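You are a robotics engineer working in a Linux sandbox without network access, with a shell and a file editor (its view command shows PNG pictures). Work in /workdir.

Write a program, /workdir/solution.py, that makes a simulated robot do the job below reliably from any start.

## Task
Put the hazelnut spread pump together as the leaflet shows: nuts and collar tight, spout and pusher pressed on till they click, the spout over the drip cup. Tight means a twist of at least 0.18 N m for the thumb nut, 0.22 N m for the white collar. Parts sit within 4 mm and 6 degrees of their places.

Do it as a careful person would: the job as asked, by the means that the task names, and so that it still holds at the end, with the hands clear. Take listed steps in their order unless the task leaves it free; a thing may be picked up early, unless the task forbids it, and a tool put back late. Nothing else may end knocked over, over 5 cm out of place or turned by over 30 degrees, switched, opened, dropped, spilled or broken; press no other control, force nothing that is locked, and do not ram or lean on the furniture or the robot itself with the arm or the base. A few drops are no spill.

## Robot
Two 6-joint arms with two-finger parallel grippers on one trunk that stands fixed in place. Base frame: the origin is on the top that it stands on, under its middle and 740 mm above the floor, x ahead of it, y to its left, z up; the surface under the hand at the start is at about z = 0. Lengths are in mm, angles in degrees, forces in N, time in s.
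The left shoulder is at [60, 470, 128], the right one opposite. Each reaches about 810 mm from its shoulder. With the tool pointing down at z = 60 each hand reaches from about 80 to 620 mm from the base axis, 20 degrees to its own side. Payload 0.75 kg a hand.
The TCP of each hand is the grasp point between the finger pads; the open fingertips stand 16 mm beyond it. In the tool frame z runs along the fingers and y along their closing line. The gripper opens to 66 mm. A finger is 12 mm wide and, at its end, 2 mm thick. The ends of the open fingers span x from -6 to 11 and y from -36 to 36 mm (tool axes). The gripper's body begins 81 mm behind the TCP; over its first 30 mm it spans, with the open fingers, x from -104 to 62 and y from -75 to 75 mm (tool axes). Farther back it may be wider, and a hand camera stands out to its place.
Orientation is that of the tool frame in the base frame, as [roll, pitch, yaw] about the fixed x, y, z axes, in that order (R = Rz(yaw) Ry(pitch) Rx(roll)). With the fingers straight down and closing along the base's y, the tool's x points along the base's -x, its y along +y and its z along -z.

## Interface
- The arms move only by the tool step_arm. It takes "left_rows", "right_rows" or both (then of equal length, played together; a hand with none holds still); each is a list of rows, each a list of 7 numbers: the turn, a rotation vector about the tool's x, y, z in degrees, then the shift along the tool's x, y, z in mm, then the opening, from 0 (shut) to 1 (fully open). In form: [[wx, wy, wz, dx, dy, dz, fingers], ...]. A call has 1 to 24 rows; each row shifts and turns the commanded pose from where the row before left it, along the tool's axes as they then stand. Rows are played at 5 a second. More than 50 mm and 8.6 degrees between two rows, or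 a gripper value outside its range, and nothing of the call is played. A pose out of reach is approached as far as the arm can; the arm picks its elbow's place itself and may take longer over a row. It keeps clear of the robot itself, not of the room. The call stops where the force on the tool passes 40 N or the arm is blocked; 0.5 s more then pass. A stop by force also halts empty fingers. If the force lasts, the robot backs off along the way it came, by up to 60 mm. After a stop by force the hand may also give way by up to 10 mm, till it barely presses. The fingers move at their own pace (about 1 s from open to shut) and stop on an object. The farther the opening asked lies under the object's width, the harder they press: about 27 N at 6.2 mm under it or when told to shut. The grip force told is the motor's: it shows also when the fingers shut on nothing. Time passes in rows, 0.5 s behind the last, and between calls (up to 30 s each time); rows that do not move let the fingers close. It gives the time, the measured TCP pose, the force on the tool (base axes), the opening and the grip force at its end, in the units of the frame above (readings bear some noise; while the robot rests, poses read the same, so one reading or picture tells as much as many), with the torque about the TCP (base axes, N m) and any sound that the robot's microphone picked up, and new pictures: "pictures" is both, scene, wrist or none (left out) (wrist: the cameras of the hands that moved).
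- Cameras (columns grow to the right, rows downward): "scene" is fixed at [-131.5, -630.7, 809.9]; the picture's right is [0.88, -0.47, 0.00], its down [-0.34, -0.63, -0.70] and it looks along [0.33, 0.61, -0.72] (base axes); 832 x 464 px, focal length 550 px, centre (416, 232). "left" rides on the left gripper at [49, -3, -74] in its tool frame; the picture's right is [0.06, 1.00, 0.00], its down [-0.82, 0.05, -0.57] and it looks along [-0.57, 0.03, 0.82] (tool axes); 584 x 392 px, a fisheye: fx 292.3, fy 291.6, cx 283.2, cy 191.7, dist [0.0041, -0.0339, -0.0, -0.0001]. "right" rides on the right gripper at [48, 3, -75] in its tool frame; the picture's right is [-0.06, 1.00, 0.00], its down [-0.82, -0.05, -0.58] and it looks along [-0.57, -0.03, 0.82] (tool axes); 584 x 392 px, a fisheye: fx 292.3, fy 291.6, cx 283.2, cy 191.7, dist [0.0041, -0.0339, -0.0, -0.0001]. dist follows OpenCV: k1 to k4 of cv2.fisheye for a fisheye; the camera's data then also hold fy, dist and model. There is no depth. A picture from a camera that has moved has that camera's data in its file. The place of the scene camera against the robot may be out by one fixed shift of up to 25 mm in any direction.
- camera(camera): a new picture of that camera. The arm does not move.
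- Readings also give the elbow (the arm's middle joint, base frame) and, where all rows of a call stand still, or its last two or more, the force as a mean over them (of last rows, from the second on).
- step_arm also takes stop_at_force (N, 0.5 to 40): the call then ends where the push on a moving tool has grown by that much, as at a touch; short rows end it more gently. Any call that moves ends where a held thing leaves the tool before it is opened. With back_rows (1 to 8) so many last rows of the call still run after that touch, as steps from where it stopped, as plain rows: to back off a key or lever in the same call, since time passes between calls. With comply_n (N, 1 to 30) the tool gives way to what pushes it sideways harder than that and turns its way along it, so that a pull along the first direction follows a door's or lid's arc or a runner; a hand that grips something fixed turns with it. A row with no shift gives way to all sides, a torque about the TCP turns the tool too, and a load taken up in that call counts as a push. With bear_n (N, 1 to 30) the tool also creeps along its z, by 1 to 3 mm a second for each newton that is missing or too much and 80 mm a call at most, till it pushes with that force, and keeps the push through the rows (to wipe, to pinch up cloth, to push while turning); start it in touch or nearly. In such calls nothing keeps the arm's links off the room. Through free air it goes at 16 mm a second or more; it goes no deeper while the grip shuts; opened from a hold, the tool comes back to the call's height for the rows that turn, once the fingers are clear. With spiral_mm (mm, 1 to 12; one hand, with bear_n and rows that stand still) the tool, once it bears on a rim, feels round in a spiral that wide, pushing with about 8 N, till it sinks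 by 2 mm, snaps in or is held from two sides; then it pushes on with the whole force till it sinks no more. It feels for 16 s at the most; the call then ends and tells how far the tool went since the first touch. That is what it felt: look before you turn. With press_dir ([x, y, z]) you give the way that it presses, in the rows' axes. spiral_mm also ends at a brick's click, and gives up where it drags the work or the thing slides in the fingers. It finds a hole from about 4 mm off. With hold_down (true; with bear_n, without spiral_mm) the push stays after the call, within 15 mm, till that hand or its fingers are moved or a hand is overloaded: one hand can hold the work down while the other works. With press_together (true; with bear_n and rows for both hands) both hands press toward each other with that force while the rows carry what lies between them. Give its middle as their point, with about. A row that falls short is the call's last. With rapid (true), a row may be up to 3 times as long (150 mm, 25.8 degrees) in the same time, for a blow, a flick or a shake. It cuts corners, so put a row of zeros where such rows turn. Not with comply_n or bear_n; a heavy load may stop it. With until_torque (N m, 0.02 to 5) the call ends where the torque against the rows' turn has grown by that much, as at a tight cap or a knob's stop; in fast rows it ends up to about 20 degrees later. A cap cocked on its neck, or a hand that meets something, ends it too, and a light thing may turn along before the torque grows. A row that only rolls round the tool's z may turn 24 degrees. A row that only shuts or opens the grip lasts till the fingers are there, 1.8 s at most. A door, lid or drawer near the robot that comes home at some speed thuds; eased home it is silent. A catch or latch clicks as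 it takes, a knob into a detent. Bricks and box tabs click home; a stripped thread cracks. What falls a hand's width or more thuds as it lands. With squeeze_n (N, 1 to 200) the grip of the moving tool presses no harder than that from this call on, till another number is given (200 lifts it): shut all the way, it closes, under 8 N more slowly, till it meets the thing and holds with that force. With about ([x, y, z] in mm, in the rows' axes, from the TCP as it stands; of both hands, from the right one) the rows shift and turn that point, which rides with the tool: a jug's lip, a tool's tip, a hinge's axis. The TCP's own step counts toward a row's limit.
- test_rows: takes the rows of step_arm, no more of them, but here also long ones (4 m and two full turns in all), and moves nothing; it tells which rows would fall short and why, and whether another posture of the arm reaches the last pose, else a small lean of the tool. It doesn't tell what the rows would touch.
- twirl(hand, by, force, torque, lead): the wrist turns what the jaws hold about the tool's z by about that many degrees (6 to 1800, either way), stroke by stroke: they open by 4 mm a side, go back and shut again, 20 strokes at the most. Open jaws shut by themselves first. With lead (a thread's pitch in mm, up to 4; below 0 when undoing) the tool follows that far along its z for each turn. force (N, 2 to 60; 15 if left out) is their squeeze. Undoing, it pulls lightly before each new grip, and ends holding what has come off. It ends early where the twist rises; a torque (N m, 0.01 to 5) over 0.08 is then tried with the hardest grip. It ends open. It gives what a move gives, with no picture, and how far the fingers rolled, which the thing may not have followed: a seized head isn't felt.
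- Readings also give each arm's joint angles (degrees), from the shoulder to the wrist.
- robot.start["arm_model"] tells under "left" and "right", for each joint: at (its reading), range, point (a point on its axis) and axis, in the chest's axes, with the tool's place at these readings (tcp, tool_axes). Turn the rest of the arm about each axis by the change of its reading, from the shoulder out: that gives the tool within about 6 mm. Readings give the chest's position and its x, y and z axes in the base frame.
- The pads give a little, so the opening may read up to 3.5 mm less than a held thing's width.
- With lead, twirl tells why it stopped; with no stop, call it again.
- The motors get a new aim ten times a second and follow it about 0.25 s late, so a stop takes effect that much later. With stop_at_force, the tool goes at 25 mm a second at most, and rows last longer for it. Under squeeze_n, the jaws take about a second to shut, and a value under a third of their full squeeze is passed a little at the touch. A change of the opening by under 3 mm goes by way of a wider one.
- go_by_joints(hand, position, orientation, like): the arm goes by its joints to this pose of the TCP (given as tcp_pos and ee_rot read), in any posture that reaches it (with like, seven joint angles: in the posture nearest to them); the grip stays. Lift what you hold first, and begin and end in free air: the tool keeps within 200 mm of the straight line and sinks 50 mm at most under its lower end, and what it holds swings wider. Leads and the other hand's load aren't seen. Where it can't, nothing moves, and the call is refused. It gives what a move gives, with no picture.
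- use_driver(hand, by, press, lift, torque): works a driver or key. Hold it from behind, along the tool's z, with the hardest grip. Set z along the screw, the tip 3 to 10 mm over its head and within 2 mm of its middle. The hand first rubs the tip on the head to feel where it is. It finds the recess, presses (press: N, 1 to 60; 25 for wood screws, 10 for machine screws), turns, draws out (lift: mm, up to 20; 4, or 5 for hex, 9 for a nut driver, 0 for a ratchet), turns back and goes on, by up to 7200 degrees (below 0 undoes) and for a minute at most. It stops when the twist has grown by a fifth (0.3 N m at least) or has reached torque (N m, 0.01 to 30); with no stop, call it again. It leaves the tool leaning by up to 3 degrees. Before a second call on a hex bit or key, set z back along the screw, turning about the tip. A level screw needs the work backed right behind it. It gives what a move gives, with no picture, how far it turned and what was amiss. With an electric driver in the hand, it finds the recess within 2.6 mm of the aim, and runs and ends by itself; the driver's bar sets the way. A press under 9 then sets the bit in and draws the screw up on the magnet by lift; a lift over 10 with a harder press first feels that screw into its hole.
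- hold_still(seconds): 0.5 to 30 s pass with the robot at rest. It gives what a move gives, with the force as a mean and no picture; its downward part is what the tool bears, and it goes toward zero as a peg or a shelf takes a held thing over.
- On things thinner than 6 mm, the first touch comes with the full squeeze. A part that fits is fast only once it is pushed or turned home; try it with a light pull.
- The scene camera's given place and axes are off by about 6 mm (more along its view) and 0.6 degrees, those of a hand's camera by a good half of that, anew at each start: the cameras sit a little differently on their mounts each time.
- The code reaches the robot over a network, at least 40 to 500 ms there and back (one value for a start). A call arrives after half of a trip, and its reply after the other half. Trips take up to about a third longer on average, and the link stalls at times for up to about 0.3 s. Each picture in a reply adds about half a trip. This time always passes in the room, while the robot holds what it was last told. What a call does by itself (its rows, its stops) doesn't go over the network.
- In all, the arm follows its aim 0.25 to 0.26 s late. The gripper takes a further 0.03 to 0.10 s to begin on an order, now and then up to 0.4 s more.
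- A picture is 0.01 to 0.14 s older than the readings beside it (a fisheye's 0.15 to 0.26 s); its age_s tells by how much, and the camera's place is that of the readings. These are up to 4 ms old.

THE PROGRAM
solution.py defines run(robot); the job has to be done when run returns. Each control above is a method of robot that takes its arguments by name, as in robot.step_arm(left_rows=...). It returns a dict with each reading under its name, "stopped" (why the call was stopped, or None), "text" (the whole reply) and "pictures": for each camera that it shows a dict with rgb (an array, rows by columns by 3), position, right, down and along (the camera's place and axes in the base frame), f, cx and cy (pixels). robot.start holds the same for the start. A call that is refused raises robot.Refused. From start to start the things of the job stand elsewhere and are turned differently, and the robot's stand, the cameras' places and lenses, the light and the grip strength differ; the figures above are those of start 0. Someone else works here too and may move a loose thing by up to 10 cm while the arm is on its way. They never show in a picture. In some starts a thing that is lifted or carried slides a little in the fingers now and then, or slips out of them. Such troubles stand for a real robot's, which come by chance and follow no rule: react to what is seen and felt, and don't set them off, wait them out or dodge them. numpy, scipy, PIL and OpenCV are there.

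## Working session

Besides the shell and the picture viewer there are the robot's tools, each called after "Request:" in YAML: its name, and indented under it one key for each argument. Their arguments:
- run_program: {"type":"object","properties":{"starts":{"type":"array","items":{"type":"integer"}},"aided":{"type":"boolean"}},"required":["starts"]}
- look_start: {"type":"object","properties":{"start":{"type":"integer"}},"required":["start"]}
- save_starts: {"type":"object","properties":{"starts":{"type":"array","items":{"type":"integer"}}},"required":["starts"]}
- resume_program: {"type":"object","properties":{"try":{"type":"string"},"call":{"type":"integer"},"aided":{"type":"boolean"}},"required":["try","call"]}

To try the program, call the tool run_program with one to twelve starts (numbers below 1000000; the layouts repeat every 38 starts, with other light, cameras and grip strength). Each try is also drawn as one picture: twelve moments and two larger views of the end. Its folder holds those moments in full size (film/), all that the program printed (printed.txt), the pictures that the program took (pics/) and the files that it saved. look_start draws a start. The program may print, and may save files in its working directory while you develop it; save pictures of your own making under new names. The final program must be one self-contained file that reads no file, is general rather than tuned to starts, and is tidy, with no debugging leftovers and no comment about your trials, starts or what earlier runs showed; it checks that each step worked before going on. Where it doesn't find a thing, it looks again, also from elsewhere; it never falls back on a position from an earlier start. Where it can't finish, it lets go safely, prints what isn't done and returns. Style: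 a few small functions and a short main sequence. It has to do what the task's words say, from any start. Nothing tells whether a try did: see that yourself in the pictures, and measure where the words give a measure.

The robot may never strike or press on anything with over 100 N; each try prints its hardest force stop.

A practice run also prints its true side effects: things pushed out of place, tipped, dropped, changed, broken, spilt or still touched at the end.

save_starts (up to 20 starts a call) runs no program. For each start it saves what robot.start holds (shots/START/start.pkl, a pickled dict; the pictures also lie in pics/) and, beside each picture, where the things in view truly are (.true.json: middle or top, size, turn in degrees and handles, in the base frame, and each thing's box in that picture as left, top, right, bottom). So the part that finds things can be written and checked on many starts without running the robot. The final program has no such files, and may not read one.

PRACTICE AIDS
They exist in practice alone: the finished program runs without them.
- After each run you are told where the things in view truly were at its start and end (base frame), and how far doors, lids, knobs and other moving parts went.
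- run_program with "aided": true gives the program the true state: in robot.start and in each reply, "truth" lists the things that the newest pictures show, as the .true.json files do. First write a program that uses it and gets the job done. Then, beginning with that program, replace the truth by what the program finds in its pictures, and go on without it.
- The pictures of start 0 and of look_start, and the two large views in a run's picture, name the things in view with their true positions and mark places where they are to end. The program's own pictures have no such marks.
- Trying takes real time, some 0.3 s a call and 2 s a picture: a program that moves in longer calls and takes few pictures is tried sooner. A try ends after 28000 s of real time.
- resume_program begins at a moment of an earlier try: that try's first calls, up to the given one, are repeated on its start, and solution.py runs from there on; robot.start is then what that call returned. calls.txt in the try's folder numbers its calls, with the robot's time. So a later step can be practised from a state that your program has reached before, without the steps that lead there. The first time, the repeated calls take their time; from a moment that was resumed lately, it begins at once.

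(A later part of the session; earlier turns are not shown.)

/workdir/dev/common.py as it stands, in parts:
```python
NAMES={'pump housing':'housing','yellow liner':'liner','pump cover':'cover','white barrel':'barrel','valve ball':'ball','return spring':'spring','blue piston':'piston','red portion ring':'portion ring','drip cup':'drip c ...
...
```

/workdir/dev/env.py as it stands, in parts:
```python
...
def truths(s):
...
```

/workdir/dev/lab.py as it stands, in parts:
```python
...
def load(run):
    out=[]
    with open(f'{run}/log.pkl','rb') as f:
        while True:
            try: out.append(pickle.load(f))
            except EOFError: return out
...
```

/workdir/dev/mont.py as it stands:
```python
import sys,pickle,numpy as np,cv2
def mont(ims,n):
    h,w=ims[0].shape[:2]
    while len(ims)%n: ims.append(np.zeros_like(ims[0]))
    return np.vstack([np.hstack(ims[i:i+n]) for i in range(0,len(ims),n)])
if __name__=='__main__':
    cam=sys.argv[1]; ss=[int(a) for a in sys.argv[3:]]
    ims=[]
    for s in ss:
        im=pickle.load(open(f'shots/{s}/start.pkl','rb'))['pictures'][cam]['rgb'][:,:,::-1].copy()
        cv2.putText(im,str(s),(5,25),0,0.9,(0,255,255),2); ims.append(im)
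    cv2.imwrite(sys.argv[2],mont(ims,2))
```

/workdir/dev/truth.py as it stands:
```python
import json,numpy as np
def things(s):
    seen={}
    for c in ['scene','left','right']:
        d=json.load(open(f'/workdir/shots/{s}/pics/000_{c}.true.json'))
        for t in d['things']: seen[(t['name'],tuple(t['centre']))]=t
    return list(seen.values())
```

```bash
cd /workdir; cat src/i_job.py; cat dev/harness.py dev/build.py dev/ed.py dev/fake.py dev/lg.sh; ls dev; ls
```

```text
# ---------------------------------------------------------------- the job

Step = collections.namedtuple("Step", "name onto spot entry end")
Thread = collections.namedtuple("Thread", "pitch tight squeeze step")
SEATS = {"drip cup": 7, "liner": 13.5, "cover": 107, "thumb nut": 113, "barrel": 23, "ball": 30, "spring": 32, "piston": 99.5,
         "collar": 121, "portion ring": 149, "spout": 177.5, "pusher": 203}
THREADS = {"thumb nut": Thread(1, 0.18, 200, 5), "collar": Thread(2.7, 0.22, 16, 2.5)}
CLICKING = ("spout", "pusher")
STEPS = [Step("drip cup", "housing", (0, -102), 2, 0), Step("liner", "housing", (0, 0), 69, 0), Step("cover", "housing", (0, 0), 20, 0),
         Step("thumb nut", "housing", (72, 0), 14, 6), Step("thumb nut", "housing", (-72, 0), 14, 6),
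         Step("barrel", "cover", (0, 0), 108, 0), Step("ball", "barrel", (0, 0), 116, 119), Step("spring", "barrel", (0, 0), 113, 68),
         Step("piston", "barrel", (0, 0), 45.5, 0), Step("collar", "piston", (0, 0), 49.5, 5.5), Step("portion ring", "piston", (0, 0), 42.5, 0),
         Step("spout", "piston", (0, 0), 16, 0), Step("pusher", "spout", (0, 0), 12, 0)]


def target_of(bench, step, seat):
    """The seat in the pump, shifted with the top of the part that it goes onto."""
    onto, pose = bench.named(step.onto)[0], bench.housing.pose @ seat
    if onto is bench.housing:
        return pose
    top = (0, 0, onto.hull[:, 2].max())
    return shift(*(carry(onto.pose, top) - carry(bench.housing.pose @ onto.seat, top))[:2]) @ pose


def choose_move(bench, step, part):
    end = bench.housing.pose @ shift(*step.spot, SEATS[step.name] + step.end)
    return bench.choose_grip(part, part.pose, end, max(step.entry - step.end, 0) + 20)


def fetch(bench, step, part):
    """Takes a part in a grip that also suits its seat, if need be by way of the table; gives the seat as turned for that grip."""
    move = choose_move(bench, step, part)
    if part.name in ("spring", "portion ring") and part.pose[2, 2] < 0.5:
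        end_for_end = shift(*part.middle) @ turn("y", 180) @ shift(*-part.middle)
        part.put(part.pose @ end_for_end)
        if move.cost < (other := choose_move(bench, step, part)).cost:
            part.put(part.pose @ end_for_end)
        move = min(move, other, key=lambda m: m.cost)
    if move.cost > 9 and part.name != "ball":
        end = bench.housing.pose @ shift(*step.spot, SEATS[step.name] + step.end)
        ferry = bench.choose_ferry(part, end, max(step.entry - step.end, 0) + 20)
        note("ferry?", move.cost, ferry.cost)  # dev
        if ferry.cost + 4 < move.cost:
            note("== ferry", step.name, ferry.hand.name, ferry.end[:3, 3], "lean", np.degrees(np.arcsin(-ferry.grip[2, 0])))  # dev
            take(bench, ferry.hand, part, ferry.grip)
            set_down(bench, ferry.hand, ferry.end)
            move = choose_move(bench, step, part)
    if move.hand is None:
        raise Trouble(f"no hand can take the {part.name} to its place")
    note("==", step.name, move.cost, move.hand.name, move.hand.solve(part.pose @ move.grip), move.hand.solve(move.end @ move.grip), "lean", np.degrees(np.arcsin(-move.grip[2, 0])))  # dev
    seat = raised(inv(bench.housing.pose) @ move.end, -step.end)
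    view_pump(bench, move.hand, raised(move.end, step.entry - step.end) @ move.grip)
    take(bench, move.hand, part, move.grip)
    return seat


def insert(bench, step, part, seat):
    """Brings the held part into its seat and lets it go there."""
    hand, housing = part.base, bench.housing
    shot = bring(bench, hand, raised(target_of(bench, step, seat), step.entry + 18))
    before = housing.pose  # dev
    fit([shot], bench.scene, [(housing, housing.pose @ shift(z=100), AS_BEFORE)], passes=(2.5, 1.5, 1))
    merit = match(housing, [shot], bench.scene, trust=30)
    note("  over", merit, as_steps(inv(before) @ housing.pose), shot=shot, things=[t for t in bench.scene if t.rides_on(housing)] + [part])  # dev
    if merit < SEEN:
        raise Trouble("the pump is not where it was")
    target, hand.clicks = target_of(bench, step, seat), 0
    if part.name in CLICKING:
        lower(hand, target, step.entry, step.end, short=step.entry - 4)
        with contextlib.suppress(Trouble):
            press_home(hand, target)
        if not hand.clicks:
            raise Trouble(f"the {part.name} does not click")
    else:
        for _ in range(3):
            lower(hand, target, step.entry, step.end)
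            check_load(bench, hand)
            if part.pose[2, 3] - target[2, 3] < step.end + 5:
                break
        else:
            raise Trouble(f"the {part.name} slides in the fingers")
    part.base, part.place = housing, raised(seat, step.end * (part.name in THREADS))
    part.seat = part.place
    let_go(hand)
    check_seat(bench, hand, part)


def clear_hands(bench):
    """Puts back what the hands hold, and takes them out of the way."""
    for hand in bench.hands:
        if hand.holds():
            hand.lift(40)
            set_down(bench, hand, *hand.taken_from)
        elif hand.opening == 0:
            if hand.load:
                hand.load.put(NOWHERE)
            let_go(hand)
    for hand in bench.hands:
        bench.park(hand)


def do_step(bench, step):
    """Does a step of the leaflet, as far as it is not done; after trouble it first looks over the table."""
    if bench.troubled:
        clear_hands(bench)
        find_things(bench, Plan(look_over_table(bench)))
    loose = [t for t in bench.named(step.name) if t.base is not bench.housing]
    part = next((t for t in bench.named(step.name) if t not in loose and np.allclose(t.seat[:2, 3], step.spot)), None)
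    if part is None:
        part = min(loose, key=lambda t: choose_move(bench, step, t).cost) if len(loose) > 1 else loose[0]
        insert(bench, step, part, fetch(bench, step, part))
    if part.name in THREADS:
        screw(bench, part)


def persist(work, bench, *details):
    """Does some work, trying again after trouble; tells whether it got done."""
    for attempt in range(ATTEMPTS):
        bench.troubled = attempt > 0
        try:
            work(bench, *details)
            return True
        except (Trouble, bench.robot.Refused) as trouble:
            print(f"Trouble: {trouble}")
            note("TROUBLE", trouble)  # dev
    return False


ATTEMPTS = 5


def run(robot):
    bench, to_do = Bench(robot), STEPS
    if persist(survey, bench):
        to_do = list(itertools.dropwhile(lambda step: persist(do_step, bench, step), STEPS))
        persist(clear_hands, bench)
    print("Not done: " + ", ".join(step.name for step in to_do) if to_do else "The pump is put together.")
"""Runs the src modules with logging (development only)."""
import sys,glob,pickle,time,os,traceback,hashlib,resource
sys.path.insert(0,'/workdir/dev')
for f in sorted(glob.glob('/workdir/src/*.py')): exec(compile(open(f).read(),f,'exec'))
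from lab import Log,load
exec(open('/workdir/dev/common.py').read())
cv2.setNumThreads(1)
np.set_printoptions(precision=1,suppress=True,linewidth=250,legacy='1.25')
LOG=[];DEV=dict(n=0,bench=None,calls=0,truth=[],t=0,cap=1e9,out=None,states=None,fresh=0)
class TimeUp(BaseException): pass
def say(*a):
    if DEV['out'] is None: DEV['out']=open('log.txt','w')
    print(*a,file=DEV['out'],flush=True)
class Rec(Log):
    def __getattr__(s,n):
        g=Log.__getattr__(s,n)
        def f(**kw):
            if DEV['t']>DEV['cap']: raise TimeUp
            try: r=g(**kw)
            except s.Refused as e: say('   REFUSED',n,e);raise
            DEV['calls']+=1;DEV['t']=r.get('time',DEV['t'])
            if r.get('truth'): DEV['truth']=r['truth']
            ex=[l for l in r['text'].split('\n') if l and not l.startswith(('left_','right_','chest','time','truth','stopped','stops so','head pan')) and 'stops so far' not in l and 'allow a turn' not in l]
            if ex and n!='camera' or 'click' in r['text']: say('   TEXT',DEV['calls'],n,ex)
            if r.get('stopped'): say('   STOP',DEV['calls'],r['stopped'][:150])
            return r
        return f
def state(b):
    idx={id(o):i for i,o in enumerate(b.hands+b.scene)}
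    return dict(calls=DEV['calls'],table=b.table and (b.table.size,b.table.place),surveys=b.surveys,
      hands=[{k:(idx.get(id(v)) if k=='load' else (v[0],idx.get(id(v[1]))) if k=='taken_from' else {a:c for a,c in v.items() if a not in('pictures','truth')} if k=='reply' else v) for k,v in h.__dict__.items() if k not in('robot','other')} for h in b.hands],
      scene=[(t.name,idx.get(id(t.base)),t.place,t.seat) for t in b.scene])
def note(*a,shot=None,things=(),parts=False,quiet=False):
    a=[round(float(x),2) if isinstance(x,(float,np.floating)) else x for x in a];b=DEV['bench']
    if shot is not None:
        DEV['n']+=1;a=[f"<{DEV['n']}>"]+a;im=draw(shot,list(things),b.scene);cv2.imwrite(f"n{DEV['n']:03d}.jpg",im,[1,90])
        if DEV['states'] is None: DEV['states']=open('states.pkl','wb')
        pickle.dump(dict(state(b),n=DEV['n'],call=shot.call,hand=shot.arm.name,joints=shot.joints,gap=shot.gap,error=shot.error,truth=DEV['truth'],tag=a[1]),DEV['states']);DEV['states'].flush()
        if parts: a.append(' '.join(f"{t.name[:4]}:{match(t,[shot],b.scene):.2f}" for t in things[1:]))
    for t in things[-1:]: a.append(true_note(t))
    say(f"[{DEV['calls']} {DEV['t']:.0f}]",*a)
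_look=Hand.look
def look(s): x=_look(s);x.call=DEV['calls'];return x
Hand.look=look
def true_note(t):
    T=[x for x in DEV['truth'] if NAMES.get(x['name'])==t.name]
    if not T: return ''
    x=min(T,key=lambda x:norm(x['centre']-t.centre()));H=[h for h in DEV['truth'] if 'housing' in h['name']];B=DEV['bench'].housing
    if H and norm((t.centre()-B.pose[:3,3])[:2])<150 and (t.base is not None):
        Hp=true_pose(H[0]);return f"| mine {carry(inv(B.pose),t.centre())} t{np.degrees(np.arccos(min(1,t.pose[2,2]))):.1f} true {carry(inv(Hp),x['centre'])} t{x['tilt']} y{(x['yaw']-H[0]['yaw']+180)%360-180:.0f} {x['foot_top_z']}"
    return f"| mine-true {t.centre()-x['centre']} t{np.degrees(np.arccos(min(1,t.pose[2,2]))):.1f}/{x['tilt']}"
def save(bench,name): pickle.dump(state(bench),open(name,'wb'));say('saved',name,'at call',DEV['calls'])
def revive(st,robot=None):
    b=Bench.__new__(Bench);b.robot=robot;b.hands=[Hand.__new__(Hand) for _ in SIDES];b.scene=[Thing(n,p) for n,_,p,_ in st['scene']];O=b.hands+b.scene;b.surveys=st['surveys'];b.troubled=False
    for t,(_,i,_,seat) in zip(b.scene,st['scene']): t.base=None if i is None else O[i];t.seat=seat
    for h,d in zip(b.hands,st['hands']):
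        h.__dict__.update(d);h.robot=robot;h.load=None if d['load'] is None else O[d['load']]
        if 'taken_from' in d: h.taken_from=(d['taken_from'][0],None if d['taken_from'][1] is None else O[d['taken_from'][1]])
    b.hands[0].other,b.hands[1].other=b.hands[::-1]
    b.table=Solid('table',st['table'][0],-5000,5000,0,st['table'][1]);DEV['bench']=b;DEV['calls']=st['calls'];return b
def restore(robot,name): return revive(pickle.load(open(name,'rb')),robot)
def trial(robot,steps,cap,skippable=(),bench=None):
    robot=Rec(robot);DEV['cap']=cap;out=[];t0=time.time()
    if bench: b=restore(robot,bench)
    else: DEV['bench']=b=Bench(robot)
    try:
        if not bench:
            assert persist(survey,b);save(b,'survey.pkl')
        for i in steps:
            t=DEV['t'];ok=persist(do_step,b,STEPS[i]);out.append(f"{STEPS[i].name[:4]}{'' if ok else ' FAIL'} {DEV['t']-t:.0f}");save(b,f'step{i}.pkl')
            if not ok:
                persist(clear_hands,b)
                if i not in skippable: break
        persist(clear_hands,b)
    except TimeUp: out.append('TIME UP')
    except Exception: say(traceback.format_exc());out.append('CRASH '+traceback.format_exc()[-300:])
    print(' | '.join(out),f"| sim {DEV['t']:.0f} real {time.time()-t0:.0f} cpu {time.process_time():.0f} rss {resource.getrusage(0).ru_maxrss//1024}")
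"""build.py OUT: joins the src modules into one file without the development lines."""
import glob,sys,ast
parts=[]
for f in sorted(glob.glob('/workdir/src/*.py')):
    parts.append(''.join(l for l in open(f) if not l.rstrip().endswith('# dev')).strip('\n'))
s='\n\n\n'.join(parts)+'\n';ast.parse(s);assert 'note(' not in s and 'LOG' not in s
open(sys.argv[1],'w').write(s);print(len(s.splitlines()),'lines')
def sub(f,a,b,n=1):
    f='/workdir/'+f;s=open(f).read();assert s.count(a)>=1,(f,a);open(f,'w').write(s.replace(a,b) if n==0 else s.replace(a,b,n))
def between(f,a,b,new):
    f='/workdir/'+f;s=open(f).read();i=s.index(a);j=s.index(b,i) if b else len(s);open(f,'w').write(s[:i]+new+s[j:])
"""A stand-in robot with sticking joints and simple contacts, and perfect sight: for the logic alone."""
import sys,glob,pickle,time,os,traceback
sys.path.insert(0,'/workdir/dev')
for f in sorted(glob.glob('/workdir/src/*.py')): exec(compile(open(f).read(),f,'exec'))
exec(open('/workdir/dev/common.py').read())
from truth import things as truths0
np.set_printoptions(precision=1,suppress=True,linewidth=200)
FR=float(os.environ.get('FR',1));ROOM=os.environ.get('ROOM','');VERB=os.environ.get('V','');NOTES=[];LOG=[]
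def note(*a,**k):
    a=[round(float(x),2) if isinstance(x,(float,np.floating)) else x for x in a];NOTES.append(a)
    if VERB=='2' or VERB and not k.get('quiet'): print(f'[{R.calls} {R.t:.0f}]',*a)
def truths(s):
    f=f'/workdir/dev/cache/layout{s}.pkl'
    return pickle.load(open(f,'rb')) if os.path.exists(f) else truths0(s)
class Fake:
    class Refused(Exception): pass
    def __init__(s,n):
        s.start=pickle.load(open(f'/workdir/shots/{n}/start.pkl','rb'));s.rng=np.random.default_rng(n);s.t=0;s.calls=0;s.pics=0;s.bench=None;s.turned={};s.room=[]
        s.q={};s.aim={};s.gap={h:66. for h in SIDES};s.F={h:0 for h in SIDES};s.tw={h:0 for h in SIDES};s.clicked=set();s.held={h:None for h in SIDES}
        for h in SIDES: s.q[h]=np.delete(s.start[h+'_joint angles'],2).astype(float);s.aim[h]=links(SIDES[h],s.q[h])[2]
    def follow(s,h):
        qa,reach=joints_for(SIDES[h],s.aim[h]);assert reach<605.5,reach
        assert (qa>JOINT_RANGE[:,0]-4).all() and (qa<JOINT_RANGE[:,1]+1).all(),qa
        r=np.hypot(*(s.aim[h][:2,3]-(60,470*SIDES[h])));w=(.4+.0019*r)*FR;lo=np.array([-.2,0.2,-.3,-.25,-.3,-.4]);hi=np.array([.2,2*w,.9*FR,.25,.3,.4]);q0=s.q[h]
        n=abs(s.rng.normal(0,1,6))*[.04,.15,.15,.1,.12,.12];s.text=''
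        def move(a): return np.where(q0<a+lo,a+lo+n,np.where(q0>a+hi,a+hi-n,q0))
        q=move(qa);s.F[h]=0
        hand=[x for x in s.bench.hands if x.name==h][0] if s.bench else None
        if hand and hand.load:
            part=hand.load;P=links(SIDES[h],q)[2]@part.place;H=s.bench.housing.pose;loc=carry(inv(H),P[:3,3]);floor=P[2,3]-carry(P,part.hull)[:,2].min()+(27 if part.name=='ball' else 0);soft=0
            for st in STEPS:
                if st.name==part.name and norm(loc[:2]-st.spot)<10: floor=SEATS[st.name]+(st.end if st.name in THREADS else 3 if st.name in CLICKING and part not in s.clicked else 0);soft=st.name in CLICKING
            def z(q): return (links(SIDES[h],q)[2]@part.place)[...,2,3]
            if P[2,3]<floor:
                lev=(z(q)-z(q+np.eye(6)))/np.radians(1000);a,b=0,60
                for _ in range(14):
                    F=(a+b)/2;q=move(qa-F*lev/STIFFNESS);a,b=(F,b) if z(q)<floor-soft*np.clip(2*(F-3),0,13) else (a,F)
                s.F[h]=F
                if soft and F>14 and part not in s.clicked: s.clicked.add(part);s.text='heard: snap'
        s.q[h]=q;s.down=3.3 if (q-qa)[2]<.1 or (q-qa)[1]<.5 else -3
        if hand and s.bench.table and 'ball' in [t.name for t in s.bench.scene] and s.calls%1==0 and not hand.load and ROOM:
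            s.room.append((s.bench.clearance(hand,q[None],s.gap[h],s.apart)[0],s.calls,s.apart and s.apart.name,False))
    apart=None
    def reply(s,stopped=None):
        r=dict(stopped=stopped,text=getattr(s,'text',''),time=s.t);s.calls+=1;s.t+=.25
        for h in SIDES:
            P=links(SIDES[h],s.q[h])[2];r[h+'_tcp_pos']=np.round(P[:3,3],1);r[h+'_ee_rot']=np.round(Rotation.from_matrix(P[:3,:3]).as_euler('xyz',degrees=True),1)
            r[h+'_ft_force']=[0,0,getattr(s,'down',0)+s.F[h]];r[h+'_ft_torque']=-P[:3,2]*(s.tw[h]+s.rng.normal(0,.02));r[h+'_finger_gap']=s.gap[h];r[h+'_joint angles']=np.insert(s.q[h],2,0)
        return r
    def step_arm(s,until_torque=None,squeeze_n=None,**kw):
        (k,rows),=kw.items();h=k[:-5];assert 1<=len(rows)<=24;said=''
        for row in rows:
            pure=row[0]==row[1]==0 and not any(row[3:6]);assert norm(row[:3])<=(24 if pure else 8.6) and norm(row[3:6])<=50 and 0<=row[6]<=1,row
            s.t+=.2;s.aim[h]=s.aim[h]@as_pose(row[:6]);s.follow(h);said+=s.text;g=row[6]*66
            if g==0 and s.held[h] is None:
                p=carry(links(SIDES[h],s.q[h])[2],GRIP_POINT[:3,3]);c=[t for t in s.bench.scene if t.name in GRIPS]
                s.held[h]=min(c,key=lambda t:abs(norm(carry(t.pose,(0,0,GRIPS[t.name].height))-p)-np.mean(GRIPS[t.name].wall)*(t is s.apart))+20*(t is not s.apart))
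            if g>0: s.held[h]=None;s.tw[h]=0
            g=GRIPS[s.held[h].name].width if s.held[h] else g
            if not any(row[:6]): s.t+=abs(g-s.gap[h])/66
            s.gap[h]=g;p=s.held[h]
            if p and p.name in THREADS and p.base is s.bench.housing:
                full=2210 if p.name!='collar' else 735;s.turned[p]=min(s.turned.get(p,0)+row[2],full+35);s.tw[h]=.09+max(s.turned[p]-full,0)*(.015 if p.name!='collar' else .1)
                if until_torque and s.tw[h]>.09+until_torque:
                    for x in SIDES: s.aim[x]=links(SIDES[x],s.q[x])[2]
                    s.t+=.75;return s.reply('torque')
        s.t+=.5;s.text=said;return s.reply()
    def go_by_joints(s,hand,position,orientation,like):
        s.aim[hand]=shift(*position);s.aim[hand][:3,:3]=Rotation.from_euler('xyz',orientation,degrees=True).as_matrix();s.follow(hand);s.t+=.5;return s.reply()
    def hold_still(s,seconds): s.t+=seconds;return s.reply()
def look(self): R.pics+=1;R.t+=.7;return None
Hand.look=look
def slide(*a,**k): pass
def fit(*a,**k): pass
def match(*a,**k): return .6
def refit(*a,**k): return .6
def true_thing(t):
    th=Thing(NAMES[t['name']],true_pose(t))
    if t['tilt']>20: th.put(shift(*t['centre'][:2])@turn('z',t['yaw'])@th.resting(TILTS[th.name][1]))
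    return th
def survey(bench):
    R.bench=bench
    for hand in bench.hands:
        hand.play(np.vstack([hand.arc(hand.goal, drawn_in := np.r_[hand.goal[0], REST[1:]]), hand.arc(drawn_in, REST)]));hand.fix_aim()
    bench.table=Solid('table',(410,590),-5000,5000,0,shift(300,0));T=[true_thing(t) for t in truths(R.n) if t['name'] in NAMES]
    bench.scene=[Thing('stand',np.eye(4))]+T
    for b in bench.named('ball'): b.put(b.pose,bench.named('block')[0]) if bench.named('block') else None
    R.apart=None;look_over_table(bench)
def find_things(*a): pass
def Plan(*a): pass
_choose=choose_move;_take=take;_screw=screw
def take(bench,hand,part,grip): R.apart=part;return _take(bench,hand,part,grip)
def screw(bench,part): R.apart=part;return _screw(bench,part)
ATTEMPTS=1
if __name__=='__main__':
  for n in eval('np.r_['+sys.argv[1]+']'):
    R=Fake(n);R.n=n;NOTES.clear();t0=time.process_time();b=Bench(R);survey(b);out=[]
    have=[t.name for t in b.scene];miss=[x for x in set(LARGE+SMALL+['ball']) if have.count(x)<(LARGE+SMALL+['ball']).count(x)]
    if 'housing' in miss: print(n,'no housing');continue
    for st in STEPS:
        t=R.t;k=len(NOTES)
        if not [x for x in b.named(st.name) if x.base is not b.housing] or (st.name=='ball' and 'block' in miss): ok=None
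        else:
            try: ok=persist(do_step,b,st)
            except Exception: traceback.print_exc();ok=False
        if not ok:
            for h in b.hands: h.load=None;h.opening=66
            x=([x for x in b.named(st.name) if x.base is not b.housing] or [Thing(st.name)])[0]
            if x not in b.scene: b.scene.append(x)
            x.base=b.housing;x.place=x.seat=shift(*st.spot,SEATS[st.name])
        N=NOTES[k:];e=[a for a in N if a[0]=='==']
        out.append(f"{st.name[:4]} "+('-' if ok is None else ('' if ok else 'FAIL ')+(f"{e[0][2]:.1f}{e[0][3][0]}{e[0][-1]:.0f}" if e else '')+''.join(' FERRY' for a in N if a[0]=='== ferry')+''.join(f" s{a[1][0]}{a[2]}:{a[3]}/{a[4]:.0f}" for a in N if a[0]=='strokes')+f" {R.t-t:.0f}s"))
    clear_hands(b);S=[a[1] for a in NOTES if a[0]=='settled' and a[1]]
    print(n,f"T {R.t:.0f} calls {R.calls} pics {R.pics} cpu {time.process_time()-t0:.0f} settle {np.mean(S):.1f}/{max(S)} room",[(round(r[0],1),)+r[1:3] for r in sorted([r for r in R.room if not r[3]],key=lambda r:r[0])[:1]],'|',' | '.join(out),flush=True)
#!/bin/bash
# lg.sh RUN FROMCALL TOCALL [pattern to drop] [width]
awk -v a=$2 -v b=$3 '{ if (match($0,/^\[[0-9]+ /)) c=substr($0,2,RLENGTH-2)+0; else if ($1=="TEXT"||$1=="STOP") c=$2+0; if (c>=a && c<=b) print }' /workdir/runs/$1/log.txt | grep -v "${4:-      settle\|found\|  lower \|allow a\|stops so}" | sed 's/array//g; s/  */ /g; s/\[ /[/g; s/ \]/]/g; s/\([0-9]\.[0-9]\)[0-9]\{4,\}/\1/g; s/out of reach, approached as far as the arm can//; s/ spri:0.00\| ball:0.00//g' | cut -c1-${5:-210}
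__pycache__
boxfit.py
build.py
bundle0.py
cache
common.py
cover.py
cover2.py
crops.py
dim.json
dims.py
drift.py
ed.py
env.py
errfit.py
errfit2.py
fake.py
fing.py
fit1.py
harness.py
lab.py
layouts.py
lg.sh
mech.py
mont.py
notes.py
plot.py
probe.py
sheet.py
show1.py
src028
src_v1
src_v2
src_v3
t_bundle.py
t_cal.py
t_col.py
t_events.py
t_final.py
t_find.py
t_fit.py
t_house.py
t_k.py
t_k2.py
t_lag.py
t_lag2.py
t_leaf.py
t_log.py
t_mem.py
t_o2.py
t_ortho.py
t_over.py
t_parts.py
t_plan.py
t_plan2.py
t_plan3.py
t_probe.py
t_probe2.py
t_prof.py
t_self.py
t_settle.py
t_show.py
t_smoke.py
t_spout.py
t_survey.py
t_tau.py
t_truecam.py
t_tw.py
t_tw2.py
t_yaw.py
truth.py
v2.py
v3.py
views.py
vis0.py
dev
pics
runs
shots
solution.py
src
start0
```

View /workdir/start0/pics/000_scene.png

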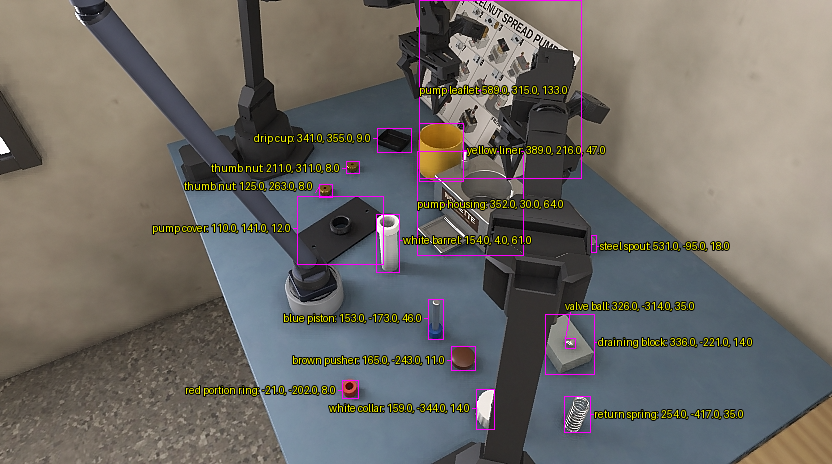

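```bash
cd /workdir; cp -r src dev/src029; cat dev/env.py dev/common.py dev/t_probe2.py dev/t_smoke.py dev/t_over.py dev/t_final.py; cat solution.py | head -60; ls runs | tail -20
```

```text
import sys,glob,pickle,time,os
sys.path.insert(0,'/workdir/dev')
for f in sorted(glob.glob('/workdir/src/*.py')): exec(compile(open(f).read(),f,'exec'))
from lab import load
from mont import mont
from truth import things as truths
np.set_printoptions(precision=2,suppress=True,linewidth=200)
SURVEYS={s:f'/workdir/runs/014_start{s}' for s in (0,1,6,8,19,27,36)}|{s:f'/workdir/runs/015_start{s}' for s in (2,3,10,29,37)}
def shots_of(run,arms=None):
    L=load(run);arms=arms or [Arm(h,L[0][2]) for h in SIDES];S=[]
    for n,kw,r in L[1:]:
        for a in arms:
            if 'time' in r: a.reply=r
            if a.name in r.get('pictures',{}): S.append(Shot(a,r['pictures'][a.name]));S[-1].truth=r.get('truth')
    return arms,S
exec(open('/workdir/dev/common.py').read())
def note(*a,**k): pass
LOG=[]
def true_scene(s):
    return [Thing(NAMES[t['name']],true_pose(t)) for t in truths(s) if t['name'] in NAMES and NAMES[t['name']] in SHAPES and t['tilt']<5]
def surveyed(s):
    arms,S=shots_of(SURVEYS[s])
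    for a,(e,m) in zip(arms,pickle.load(open(SURVEYS[s]+'/cal.pkl','rb'))): a.errors,a.sighted=e,m
    for x in S: x.mask_fingers()
    for a in arms: a.table_tint=table_tint([x for x in S if x.arm is a])
    return arms,S
_t0=truths
def truths(s):
    if s not in SURVEYS: return _t0(s)
    f=SURVEYS[s]+'/truth.pkl'
    if not os.path.exists(f):
        T={(t['name'],tuple(t['centre'])):t for t in _t0(s)}
        for n,kw,r in load(SURVEYS[s]):
            for t in r.get('truth',[]):
                if not any(k[0]==t['name'] and norm(np.array(k[1])-t['centre'])<5 for k in T): T[(t['name'],tuple(t['centre']))]=t
        pickle.dump(list(T.values()),open(f,'wb'))
    return pickle.load(open(f,'rb'))
def survey_of(name):
    run='/workdir/runs/'+name.replace('_','_start');f=run+'/svy.pkl'
    if not os.path.exists(f): pickle.dump(load(run)[:75],open(f,'wb'))
    L=pickle.load(open(f,'rb'));arms=[Arm(h,L[0][2]) for h in SIDES];S=[];T={}
    for n,kw,r in L[1:]:
        for a in arms:
            if 'time' in r: a.reply=r
            if a.name in r.get('pictures',{}) and len(S)<26:
                S.append(Shot(a,r['pictures'][a.name]))
                for t in r.get('truth',[]): T[(t['name'],tuple(np.round(np.array(t['centre'])/8)))]=t
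    st=pickle.load(open(run+'/survey.pkl','rb'))
    for a,d in zip(arms,st['hands']): a.errors,a.sighted,a.table_tint=d['errors'].copy(),d['sighted'],d['table_tint']
    for x in S: x.mask_fingers()
    return arms,S,[Thing(n,p) for n,b,p,_ in st['scene'] if b is None],Solid('table',st['table'][0],-5000,5000,0,st['table'][1]),list(T.values())
def states(run):
    f=open(run+'/states.pkl','rb')
    while True:
        try: yield pickle.load(f)
        except EOFError: return
NAMES={'pump housing':'housing','yellow liner':'liner','pump cover':'cover','white barrel':'barrel','valve ball':'ball','return spring':'spring','blue piston':'piston','red portion ring':'portion ring','drip cup':'drip cup','thumb nut':'thumb nut','white collar':'collar','steel spout':'spout','brown pusher':'pusher','draining block':'block','pump leaflet':'leaflet'}
def true_pose(t):
    n=NAMES[t['name']];M=shift(*t['centre'][:2],t['foot_top_z'][0])@turn('z',t['yaw'])
    if n=='housing': M=M@shift(y=37)
    if n=='spout': M=M@shift(y=48)
    return M
def draw(shot,things,scene,z=2,crop=None):
    im=cv2.resize(shot.rgb[...,::-1],None,fx=z,fy=z,interpolation=cv2.INTER_CUBIC)
    if things:
        o,p,u,n,w=shot.outline(things,scene)
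        for a in np.round((u+.5)*z-.5).astype(int): cv2.circle(im,tuple(map(int,a)),1 if z>1 else 0,(0,255,0),-1)
    if crop is not None:
        c=(shot.pixels(carry(inv(shot.camera()),crop[0]))*z).astype(int);h=crop[1]//2
        im=np.pad(im,((h,h),(h,h),(0,0)));c=np.clip(c,0,np.array(im.shape[1::-1])-2*h);im=im[c[1]:c[1]+2*h,c[0]:c[0]+2*h]
    return im[::-1,::-1].copy()
from t_probe import *
def dist(h,gap,P,R,H,g=0):
    balls=np.vstack([finger_balls(gap),BODY_BALLS]);S=Solid('dark',R,-50,H);return (S.distance(carry(P,balls[:,:3])-(60,470*SIDES[h],0))-balls[:,3]*(1+g)).min()
for H in (70,80,90):
  for R in (100,105,110):
    ok=np.array([dist(h,g,a,R,H) for h,g,a,b in ALL if b is None]);bad=np.array([dist(h,g,b,R,H) for h,g,a,b in ALL if b is not None]);end=np.array([dist(h,g,b@shift(z=0),R,H) for h,g,a,b in ALL if b is not None])
    print(H,R,'ok',np.percentile(ok,[0,10,50]).round(1),'bad',np.percentile(bad,[0,10,50,90,100]).round(1))
# the worst clearance along the whole descent against the outcome
for R,H in ((105,80),):
  X=[]
  for s in (47,65):
    for h,phi,r,lean,az,roll,gap,P,t in pickle.load(open(f'/workdir/runs/030_start{s}/probe.pkl','rb')):
        m=re.search(r'\(row (\d+): (.*?);',t)
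        if m and (m[1]=='1' or 'body' not in m[2]): continue
        d=min(dist(h,gap,p,R,H) for p in P[1:]);X.append((round(d,1),bool(m),h[0],phi,r,lean,az,roll,gap))
  X.sort();print('lowest ok',[x for x in X if not x[1]][:8]);print('highest bad',[x for x in X if x[1]][-22:])
import os;os.makedirs('/tmp/smoke',exist_ok=True);os.chdir('/tmp/smoke')
exec(open('/workdir/dev/harness.py').read())
DEV['out']=sys.stdout
run='/workdir/runs/'+sys.argv[1];L=load(run);f=open(run+'/states.pkl','rb');S=[]
while True:
    try: S.append(pickle.load(f))
    except EOFError: break
Hand.call=lambda *a,**k: None
cnt=collections.Counter()
for st in S:
    tag=st['tag'].strip()
    if tag not in sys.argv[2].split(','): continue
    cnt[tag]+=1
    if cnt[tag]%int(sys.argv[3]): continue
    b=revive(st);DEV['truth']=st['truth'];h=[x for x in b.hands if x.name==st['hand']][0];pic=L[st['call']][2]['pictures'][h.name]
    def look(s): x=Shot(s,pic);x.call=0;return x
    Hand.look=look;t0=time.time()
    try:
        if tag=='load': check_load(b,h)
        elif tag=='pump': measure_pump(b,[h.look()])
        elif tag=='on table':
            p=min([t for t in b.scene if t.name in GRIPS and t.base is not b.housing],key=lambda t:norm(carry(t.pose,(0,0,GRIPS[t.name].height))-h.pose[:3,3]));check_on_table(b,h,p,[check_on_table(b,h,p)])
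    except Trouble as e: print('TROUBLE',e)
import sys,re,glob,collections,numpy as np
D=collections.defaultdict(list)
def vec(s): return np.array(s.split(),float)
for f in sorted(glob.glob(f'/workdir/runs/{sys.argv[1]}*/log.txt')):
    s=f.split('start')[1].split('/')[0];name=None;want=False
    for l in open(f):
        if m:=re.search(r'\] == (?!ferry)(\D+) [\d.]+ (\w).*lean (\S+)',l): name,lean,slips=m[1],float(m[3]),0
        if 'SLIP' in l: slips+=1
        if '  over' in l: want=True
        if want and ' lower ' in l and (m:=re.search(r'mine \[(.*?)\] t(\S+) true \[(.*?)\] t(\S+)',l)):
            want=False;d=vec(m[1])-vec(m[3]);D[name].append(f"{s}{'*'*slips}/{lean:.0f}:{np.hypot(*d[:2]):.1f},{d[2]:.0f},t{float(m[2]):.0f}/{float(m[4]):.0f}")
for k in D: print(k,' '.join(D[k]))
from env import *
for run in sorted(glob.glob(f'/workdir/runs/{sys.argv[1]}*')):
    f=open(run+'/states.pkl','rb');T={};H0=None
    while True:
        try: st=pickle.load(f)
        except EOFError: break
        H=[t for t in st['truth'] if 'housing' in t['name']]
        if not H: continue
        Hp=true_pose(H[0]);H0=Hp if H0 is None else H0
        for t in st['truth']:
            n=NAMES.get(t['name']);p=carry(inv(Hp),t['centre'])
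            if n in SEATS and norm(p[:2])<130 and p[2]<230 and (n!='thumb nut' or p[2]>100): T[n+('+-'[int(p[0]<0)] if n=='thumb nut' else '')]=(p,t['tilt'],(t['yaw']-H[0]['yaw']+90)%180-90)
    nom={'drip cup':(0,-102,16),'liner':(0,0,60),'cover':(0,0,119),'thumb nut+':(72,0,121),'thumb nut-':(-72,0,121),'barrel':(0,0,84),'ball':(0,0,37),'spring':(0,0,64),'piston':(0,0,145),'collar':(0,0,135),'portion ring':(0,0,157),'spout':(0,-48,195),'pusher':(0,0,213)}
    out=[]
    for n,(p,tl,y) in T.items():
        d=p-nom[n]
        if norm(d)>2.4 or tl>2.5 and n!='ball' or n in('drip cup','spout') and abs(y)>1.5: out.append(f"{n} {d.round(1)} t{tl} y{y if n in('drip cup','spout') else 0:.0f}")
    print(run[-2:],'moved',as_steps(inv(H0)@Hp)[2:5].round(0),len(T),' | '.join(out))
exec(open('/workdir/dev/harness.py').read())
def run(robot):
    s=int(os.getcwd().split('start')[-1]);DEV['bench']=b=Bench(robot);h=b.hands[s==47];out=[];t0=time.time()
    for hand in b.hands:
        hand.play(np.vstack([hand.arc(hand.goal, drawn_in := np.r_[hand.goal[0], REST[1:]]), hand.arc(drawn_in, REST)]));hand.fix_aim()
    def tool(phi,r,z,lean,az,roll):
        return shift(*h.shoulder[:2])@turn('z',-h.side*phi)@shift(r,0,z)@turn('z',az)@turn('y',180-lean)@turn('z',roll)@inv(GRIP_POINT)
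    for roll in (0,90,165,-90):
        q=h.solve(tool(45,170,200,-10,0,roll))[0];h.play(h.arc(h.goal,q));h.fix_aim()
        for phi in ((63,30) if s==47 else (60,)):
          for lean,az in ((0,0),(-16,0),(-32,0),(-48,0))+(((-32,40),(-32,-40),(16,90),(16,-90)) if phi!=30 else ()):
            for r in (110,118,129,140,155):
              for gap in ((32,45) if r==118 and s==47 else (45,)):
                P=[h.aim]+[tool(phi,r,z,lean,az,roll-az*(abs(az)==90)) for z in range(190,0,-12)]
                rows=[[*map(float,as_steps(inv(a)@c)),gap/66] for a,c in zip(P,P[1:])]
                try: t=robot.test_rows(**{h.name+'_rows':rows})['text']
                except robot.Refused as e: t='REFUSED '+str(e)
                out.append((h.name,phi,r,lean,az,roll,gap,P,t))
    pickle.dump(out,open('probe.pkl','wb'));print(len(out),time.time()-t0,out[0][-1][:400],out[1][-1][:300])
028_start29
028_start3
028_start37
028_start4
028_start6
028_start8
029_start39
029_start42
029_start44
029_start45
029_start47
029_start48
029_start53
029_start57
029_start65
029_start67
029_start72
029_start75
030_start47
030_start65
```

```bash
cd /workdir/dev; cat t_probe.py | head -30; python3 - <<'E'
import pickle,re,collections
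C=collections.Counter();ex={}
for s in (47,65):
    for x in pickle.load(open(f'/workdir/runs/030_start{s}/probe.pkl','rb')):
        k=re.sub(r'[-\d.]+','N',x[-1]);k=re.sub(r'(N, )+N','N',k);k=k[:400];C[k]+=1;ex[k]=x[-1]
for k,n in C.most_common(9): print(n,repr(ex[k][:700]))
E
```

```text
from env import *
import re
D=collections.defaultdict(dict);ALL=[]
for s in (47,65):
    for h,phi,r,lean,az,roll,gap,P,t in pickle.load(open(f'/workdir/runs/030_start{s}/probe.pkl','rb')):
        m=re.search(r'\(row (\d+): (.*?);',t);k=int(m[1]) if m else 0
        v='ok' if not m else ('?' if k==1 else '')+(str(190-12*(k-1)) if 'body' in m[2] else m[2][:5])
        D[h[0],phi,lean,az,roll][r,gap]=v
        if not m or k>1 and 'body' in m[2]: ALL.append((h,gap,P[k-1] if m else P[-1],P[k] if m else None))
if __name__=='__main__':
  for k in sorted(D,key=lambda k:(k[0],k[1],k[4])):
    if k[4]!=-90 or k[0]=='r' and k[1]==63: print(k,' '.join(f'{v:>5}' for v in D[k].values()))
119 "right hand would fall short: row 12, 13, 14, 15, 16 (row 12: the arm would meet the robot's body; short by 8.0 mm and 0.0 degrees; no clear posture reaches the last pose from here)"
93 'every row is in reach'
66 "left hand would fall short: row 11, 12, 13, 14, 15, 16 (row 11: the arm would meet the robot's body; short by 5.0 mm and 0.0 degrees; no clear posture reaches the last pose from here)"
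55 "right hand would fall short: row 12, 13, 14, 15, 16 (row 12: the arm would meet the robot's body; short by 8.0 mm and 0.0 degrees; no clear posture reaches the last pose from here; it does with the tool turned by [-23.0, 11.0, 16.0] degrees about the base axes)"
34 "left hand would fall short: row 11, 12, 13, 14, 15, 16 (row 11: the arm would meet the robot's body; short by 5.0 mm and 0.0 degrees; no clear posture reaches the last pose from here; it does with the tool turned by [30.0, -5.0, 0.0] degrees about the base axes)"
18 "right hand would fall short: row 12, 13, 14, 15, 16 (row 12: the arm would meet the robot's body; short by 3.0 mm and 0.0 degrees; another posture of the arm reaches the last pose)"
18 'right hand would fall short: row 1, 2, 3, 4, 5, 6, 7, 8, 9, 10, 11, 12, 13, 14, 15, 16 (row 1: joint 6 at its end (1 is at the shoulder); short by 69.0 mm and 152.0 degrees; no clear posture reaches the last pose from here)'
15 'right hand would fall short: row 1, 2, 3, 4, 5, 6, 7, 8, 9, 10, 11, 12, 13, 14, 15, 16 (row 1: joint 6 at its end (1 is at the shoulder); short by 57.0 mm and 152.0 degrees; no clear posture reaches the last pose from here; it does with the tool turned by [-12.0, -8.0, -2.0] degrees about the base axes)'
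10 'left hand would fall short: row 1, 2, 3, 4, 5, 6, 7, 8, 9, 10, 11, 12, 13, 14, 15, 16 (row 1: joint 6 at its end (1 is at the shoulder); short by 24.0 mm and 74.0 degrees; no clear posture reaches the last pose from here)'
```

```bash
cd /workdir/dev; grep -n "would meet" ../runs/029_*/log.txt | awk -F: '{print $1}' | uniq -c; grep -h "would meet" ../runs/029_start47/log.txt | head -3 | cut -c1-400; ./lg.sh 029_start47 0 2000 "settle\|found\|lower\|allow a\|stops so\|stroke\|pump\|load\|on table\|view\|over\|TEXT\|tighten\|press\|saved" | head -40
```

```text
      9 ../runs/029_start47/log.txt
      3 ../runs/029_start65/log.txt
   TEXT 761 step_arm ["right hand out of reach, approached as far as the arm can: row 4 (row 4: the arm would meet the robot's body; short by 26.0 mm and 0.0 degrees)"]
   TEXT 763 step_arm ["right hand out of reach, approached as far as the arm can: row 1 (row 1: the arm would meet the robot's body; short by 6.0 mm and 2.0 degrees)"]
   TEXT 764 step_arm ["right hand out of reach, approached as far as the arm can: row 10 (row 10: the arm would meet the robot's body; short by 4.0 mm and 0.0 degrees)"]
[59 110] == drip cup 1.73 left (([34.9, -0.9, 135.1, 2. , 39.2, -18.7]), 285.0) (([76. , 22.5, 98.8, 1. , 51.9, -16.]), 437.1) lean 8.0
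[96 202] == liner 1.15 left (([38.5, 12.9, 100.6, -1.7, 67.4, -1.2]), 430.5) (([57. , 29.7, 71.7, -1.8, 79.4, 6.8]), 523.3) lean 0.0
[107 220] TROUBLE the liner is not where it was
[167 325] == liner 1.14 left (([44.9, 4.5, 112.3, -1.7, 64.2, -14.9]), 385.0) (([67.9, 28.5, 73.6, -1.7, 78.9, -12.6]), 518.1) lean 0.0
[199 395] feel 0 3 [3.2 1.4 -0.]
[212 421] feel 1.5 3 [0.7 1.5 -0.]
[265 518] == thumb nut 1.57 left (([-4.7, -14.3, 151.2, 16.1, 32.3, -48.8]), 207.4) (([65.3, 32.1, 61.7, 0.1, 71.3, -5.4]), 548.0) lean 16.0
[294 574] feel 0 3 [-0.4 0.8 -0.]
 STOP 349 stopped in row 13 (right hand): the torque grew by the amount asked; the commanded pose is now the measured one
[375 747] == thumb nut 0.95 left (([33.3, -14.4, 149.3, -1.7, 46.1, 33.5]), 216.5) (([57.8, 17.2, 84.3, -1.6, 79.6, -2.9]), 486.8) lean 0.0
[406 805] feel 0 3 [-0.2 0.9 -0.]
 STOP 458 stopped in row 14 (left hand): the torque grew by the amount asked; the commanded pose is now the measured one
[487 981] == barrel 1.76 right (([15.5, 7. , 104.6, 1.7, 46. , -3.7]), 416.3) (([64.1, 23.6, 76. , 1.9, 58.2, -4.]), 512.1) lean 24.0
[542 1075] == ball 2.48 right (([26.9, -3.8, 133.9, 0.6, 35.4, -2.]), 291.1) (([64.5, 29.7, 60.4, 0.4, 75.7, -2.8]), 551.1) lean 16.0
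[576 1132] == spring 1.16 left (([87.4, 31. , 76.1, -8. , 68.5, 49.7]), 511.3) (([62.3, 23.1, 69.9, -1.6, 79.8, 1.7]), 528.0) lean 8.0
[623 1213] == piston 1.42 right (([45.2, 20.8, 92.1, 1.9, 44.6, -4.1]), 461.4) (([64.1, 23. , 69.4, 1.7, 65.5, -3.7]), 529.8) lean 24.0
[667 1287] == collar 1.23 right (([63.7, 0.2, 134.1, -3. , 31.2, 7.7]), 290.3) (([64.5, 29.3, 64. , 0.5, 72.3, -3.]), 543.0) lean 16.0
 STOP 729 stopped in row 16 (left hand): the torque grew by the amount asked; the commanded pose is now the measured one
[747 1441] ferry? 12.73 13.39
[747 1441] == portion ring 12.73 right (([61.1, -1.6, 144.7, -0.9, 70.3, 3.4]), 239.7) (([74.3, 25.7, 71.2, -29. , 67.3, -115.3]), 525.0) lean -32.0
[786 1570] TROUBLE the hand does not come to rest at its place
[846 1679] ferry? 15.02 15.64
[846 1679] == portion ring 15.02 right (([61.1, -1.6, 144.8, -0.8, 70.2, 3.4]), 239.5) (([74.5, 25.9, 70.8, -29.3, 67.7, -114.8]), 526.3) lean -32.0
[883 1809] TROUBLE the hand does not come to rest at its place
[943 1914] ferry? 15.98 16.61
[943 1914] == portion ring 15.98 right (([65.9, -1.6, 144.8, -3.8, 70.2, 0.1]), 239.3) (([74.6, 25.8, 70.9, -29.3, 67.7, -114.8]), 525.9) lean -32.0
[979 2044] TROUBLE the hand does not come to rest at its place
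[985 2055] == spout 3.34 right (([99.8, -21.8, 154. , -34.4, 43.6, 91.9]), 193.9) (([70.9, 27.1, 56.5, -17.1, 79.8, 44.8]), 559.5) lean 24.0
```

```bash
cd /workdir/dev; OMP_NUM_THREADS=1 python3 t_probe.py | head -60; python3 - <<'E'
from env import *
for s in range(38):
    f=f'/workdir/dev/cache/layout{s}.pkl'
    T=pickle.load(open(f,'rb')) if os.path.exists(f) else truths(s)
    for t in T:
        c=np.array(t['centre']);r=np.hypot(c[0]-60,abs(c[1])-470)
        if r<175 and NAMES.get(t['name']) in GRIPS: print(s,NAMES[t['name']],c,round(r),t['tilt'],end=' | ')
E
```

```text
('l', 60, 0, 0, 0)    82    82    34    ok    ok
('l', 60, -16, 0, 0)    82    82    ok    ok    ok
('l', 60, -32, 0, 0)    82    82    ok    ok    ok
('l', 60, -48, 0, 0)    82    82    ok    ok    ok
('l', 60, -32, 40, 0)    82    82    82    82    ok
('l', 60, -32, -40, 0)    94    94    82    ok    ok
('l', 60, 16, 90, 0) ?joint ?joint ?joint ?joint ?joint
('l', 60, 16, -90, 0)    94    82    46    10    ok
('l', 60, 0, 0, 90)    94    94    82    82    70
('l', 60, -16, 0, 90)    82    82    70    70    34
('l', 60, -32, 0, 90)    70    70    70    70    ok
('l', 60, -48, 0, 90)    58    58    58    58    ok
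('l', 60, -32, 40, 90)    70    70    70    10    ok
('l', 60, -32, -40, 90)    70    70    70    70    ok
('l', 60, 16, 90, 90)    94    94    82    82    58
('l', 60, 16, -90, 90)    94    94    82    82    70
('l', 60, 0, 0, 165)    82    82    70    34    10
('l', 60, -16, 0, 165)    82    82    46    ok    ok
('l', 60, -32, 0, 165)    82    82    46    ok    ok
('l', 60, -48, 0, 165)    82    82    ok    ok    ok
('l', 60, -32, 40, 165)    82    82    82    82    ok
('l', 60, -32, -40, 165) ?joint ?joint ?joint ?joint ?joint
('l', 60, 16, 90, 165)    70    70    70    34    ok
('l', 60, 16, -90, 165)    94    94    94    34    ok
('r', 30, 0, 0, 0)    82    82    82    22    ok    ok
('r', 30, -16, 0, 0)    82    82    82    ok    ok    ok
('r', 30, -32, 0, 0)    82    82    82    ok    ok    ok
('r', 30, -48, 0, 0)    82    82    82    ok    ok    ok
('r', 30, 0, 0, 90)    82    82    82    82    82    82
('r', 30, -16, 0, 90)    82    82    82    82    82    58
('r', 30, -32, 0, 90)    70    70    70    70    70    ok
('r', 30, -48, 0, 90)    58    58    58    58    58    ok
('r', 30, 0, 0, 165)    82    82    82    70    34    10
('r', 30, -16, 0, 165)    82    82    82    22    ok    ok
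('r', 30, -32, 0, 165)    82    82    82    ok    ok    ok
('r', 30, -48, 0, 165)    82    82    82    ok    ok    ok
('r', 63, 0, 0, -90)    94    94    94    82    82    58
('r', 63, -16, 0, -90)    82    82    82    82    82    10
('r', 63, -32, 0, -90)    70    70    70    70    70    ok
('r', 63, -48, 0, -90)    58    58    58    58    58    ok
('r', 63, -32, 40, -90)    70    70    70    70    70    ok
('r', 63, -32, -40, -90)    70    70    70    70    10    ok
('r', 63, 16, 90, -90)    94    94    94    82    82    70
('r', 63, 16, -90, -90)    94    94    94    94    82    58
('r', 63, 0, 0, 0)    82    82    82    22    ok    ok
('r', 63, -16, 0, 0)    82    82    82    ok    ok    ok
('r', 63, -32, 0, 0)    82    82    82    ok    ok    ok
('r', 63, -48, 0, 0)    82    82    82    ok    ok    ok
('r', 63, -32, 40, 0)    94    94    94    82    ok    ok
('r', 63, -32, -40, 0)    82    82    82    82    82    ok
('r', 63, 16, 90, 0)    94    82    82    46    10    10
('r', 63, 16, -90, 0) ?joint ?joint ?joint ?joint ?joint ?joint
('r', 63, 0, 0, 90)    94    94    94    94    82    58
('r', 63, -16, 0, 90)    82    82    82    82    82    10
('r', 63, -32, 0, 90)    70    70    70    70    70    ok
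('r', 63, -48, 0, 90)    58    58    58    58    34    ok
('r', 63, -32, 40, 90)    70    70    70    70    70    ok
('r', 63, -32, -40, 90)    70    70    70    58    22    ok
('r', 63, 16, 90, 90) ?joint ?joint ?joint ?joint ?joint ?joint
('r', 63, 16, -90, 90) ?joint ?joint ?joint ?joint ?joint ?joint
0 collar [ 159. -344.   14.] 160 0 | 1 thumb nut [209. 443.   8.] 151 0 | 2 thumb nut [170. 343.   8.] 168 0 | 3 portion ring [ 189. -512.    8.] 136 0 | 3 pusher [ 176. -366.   11.] 156 0 | 4 spring [ 218. -419.   35.] 166 0 | 6 portion ring [ 150. -370.    8.] 135 0 | 9 portion ring [ 113. -365.    8.] 118 0 | 10 thumb nut [186. 391.   8.] 149 0 | 12 pusher [ 224. -455.   11.] 165 0 | 13 thumb nut [ 91. 302.   8.] 171 0 | 14 thumb nut [195. 416.   8.] 145 0 | 16 thumb nut [216. 430.   8.] 161 0 | 16 thumb nut [205. 539.   8.] 161 0 | 17 collar [ 159. -343.   14.] 161 0 | 20 thumb nut [194. 416.   8.] 144 0 | 21 drip cup [187. 538.   9.] 144 0 | 25 spring [ 209. -402.   35.] 164 0 | 27 thumb nut [125. 358.   8.] 129 0 | 30 drip cup [ 82. 306.   9.] 165 0 | 31 thumb nut [177. 368.   8.] 155 0 | 34 thumb nut [140. 369.   8.] 129 0 | 35 drip cup [215. 446.   9.] 157 0 | 36 thumb nut [159. 373.   8.] 139 0 | 37 drip cup [213. 509.   9.] 158 0 | 
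```

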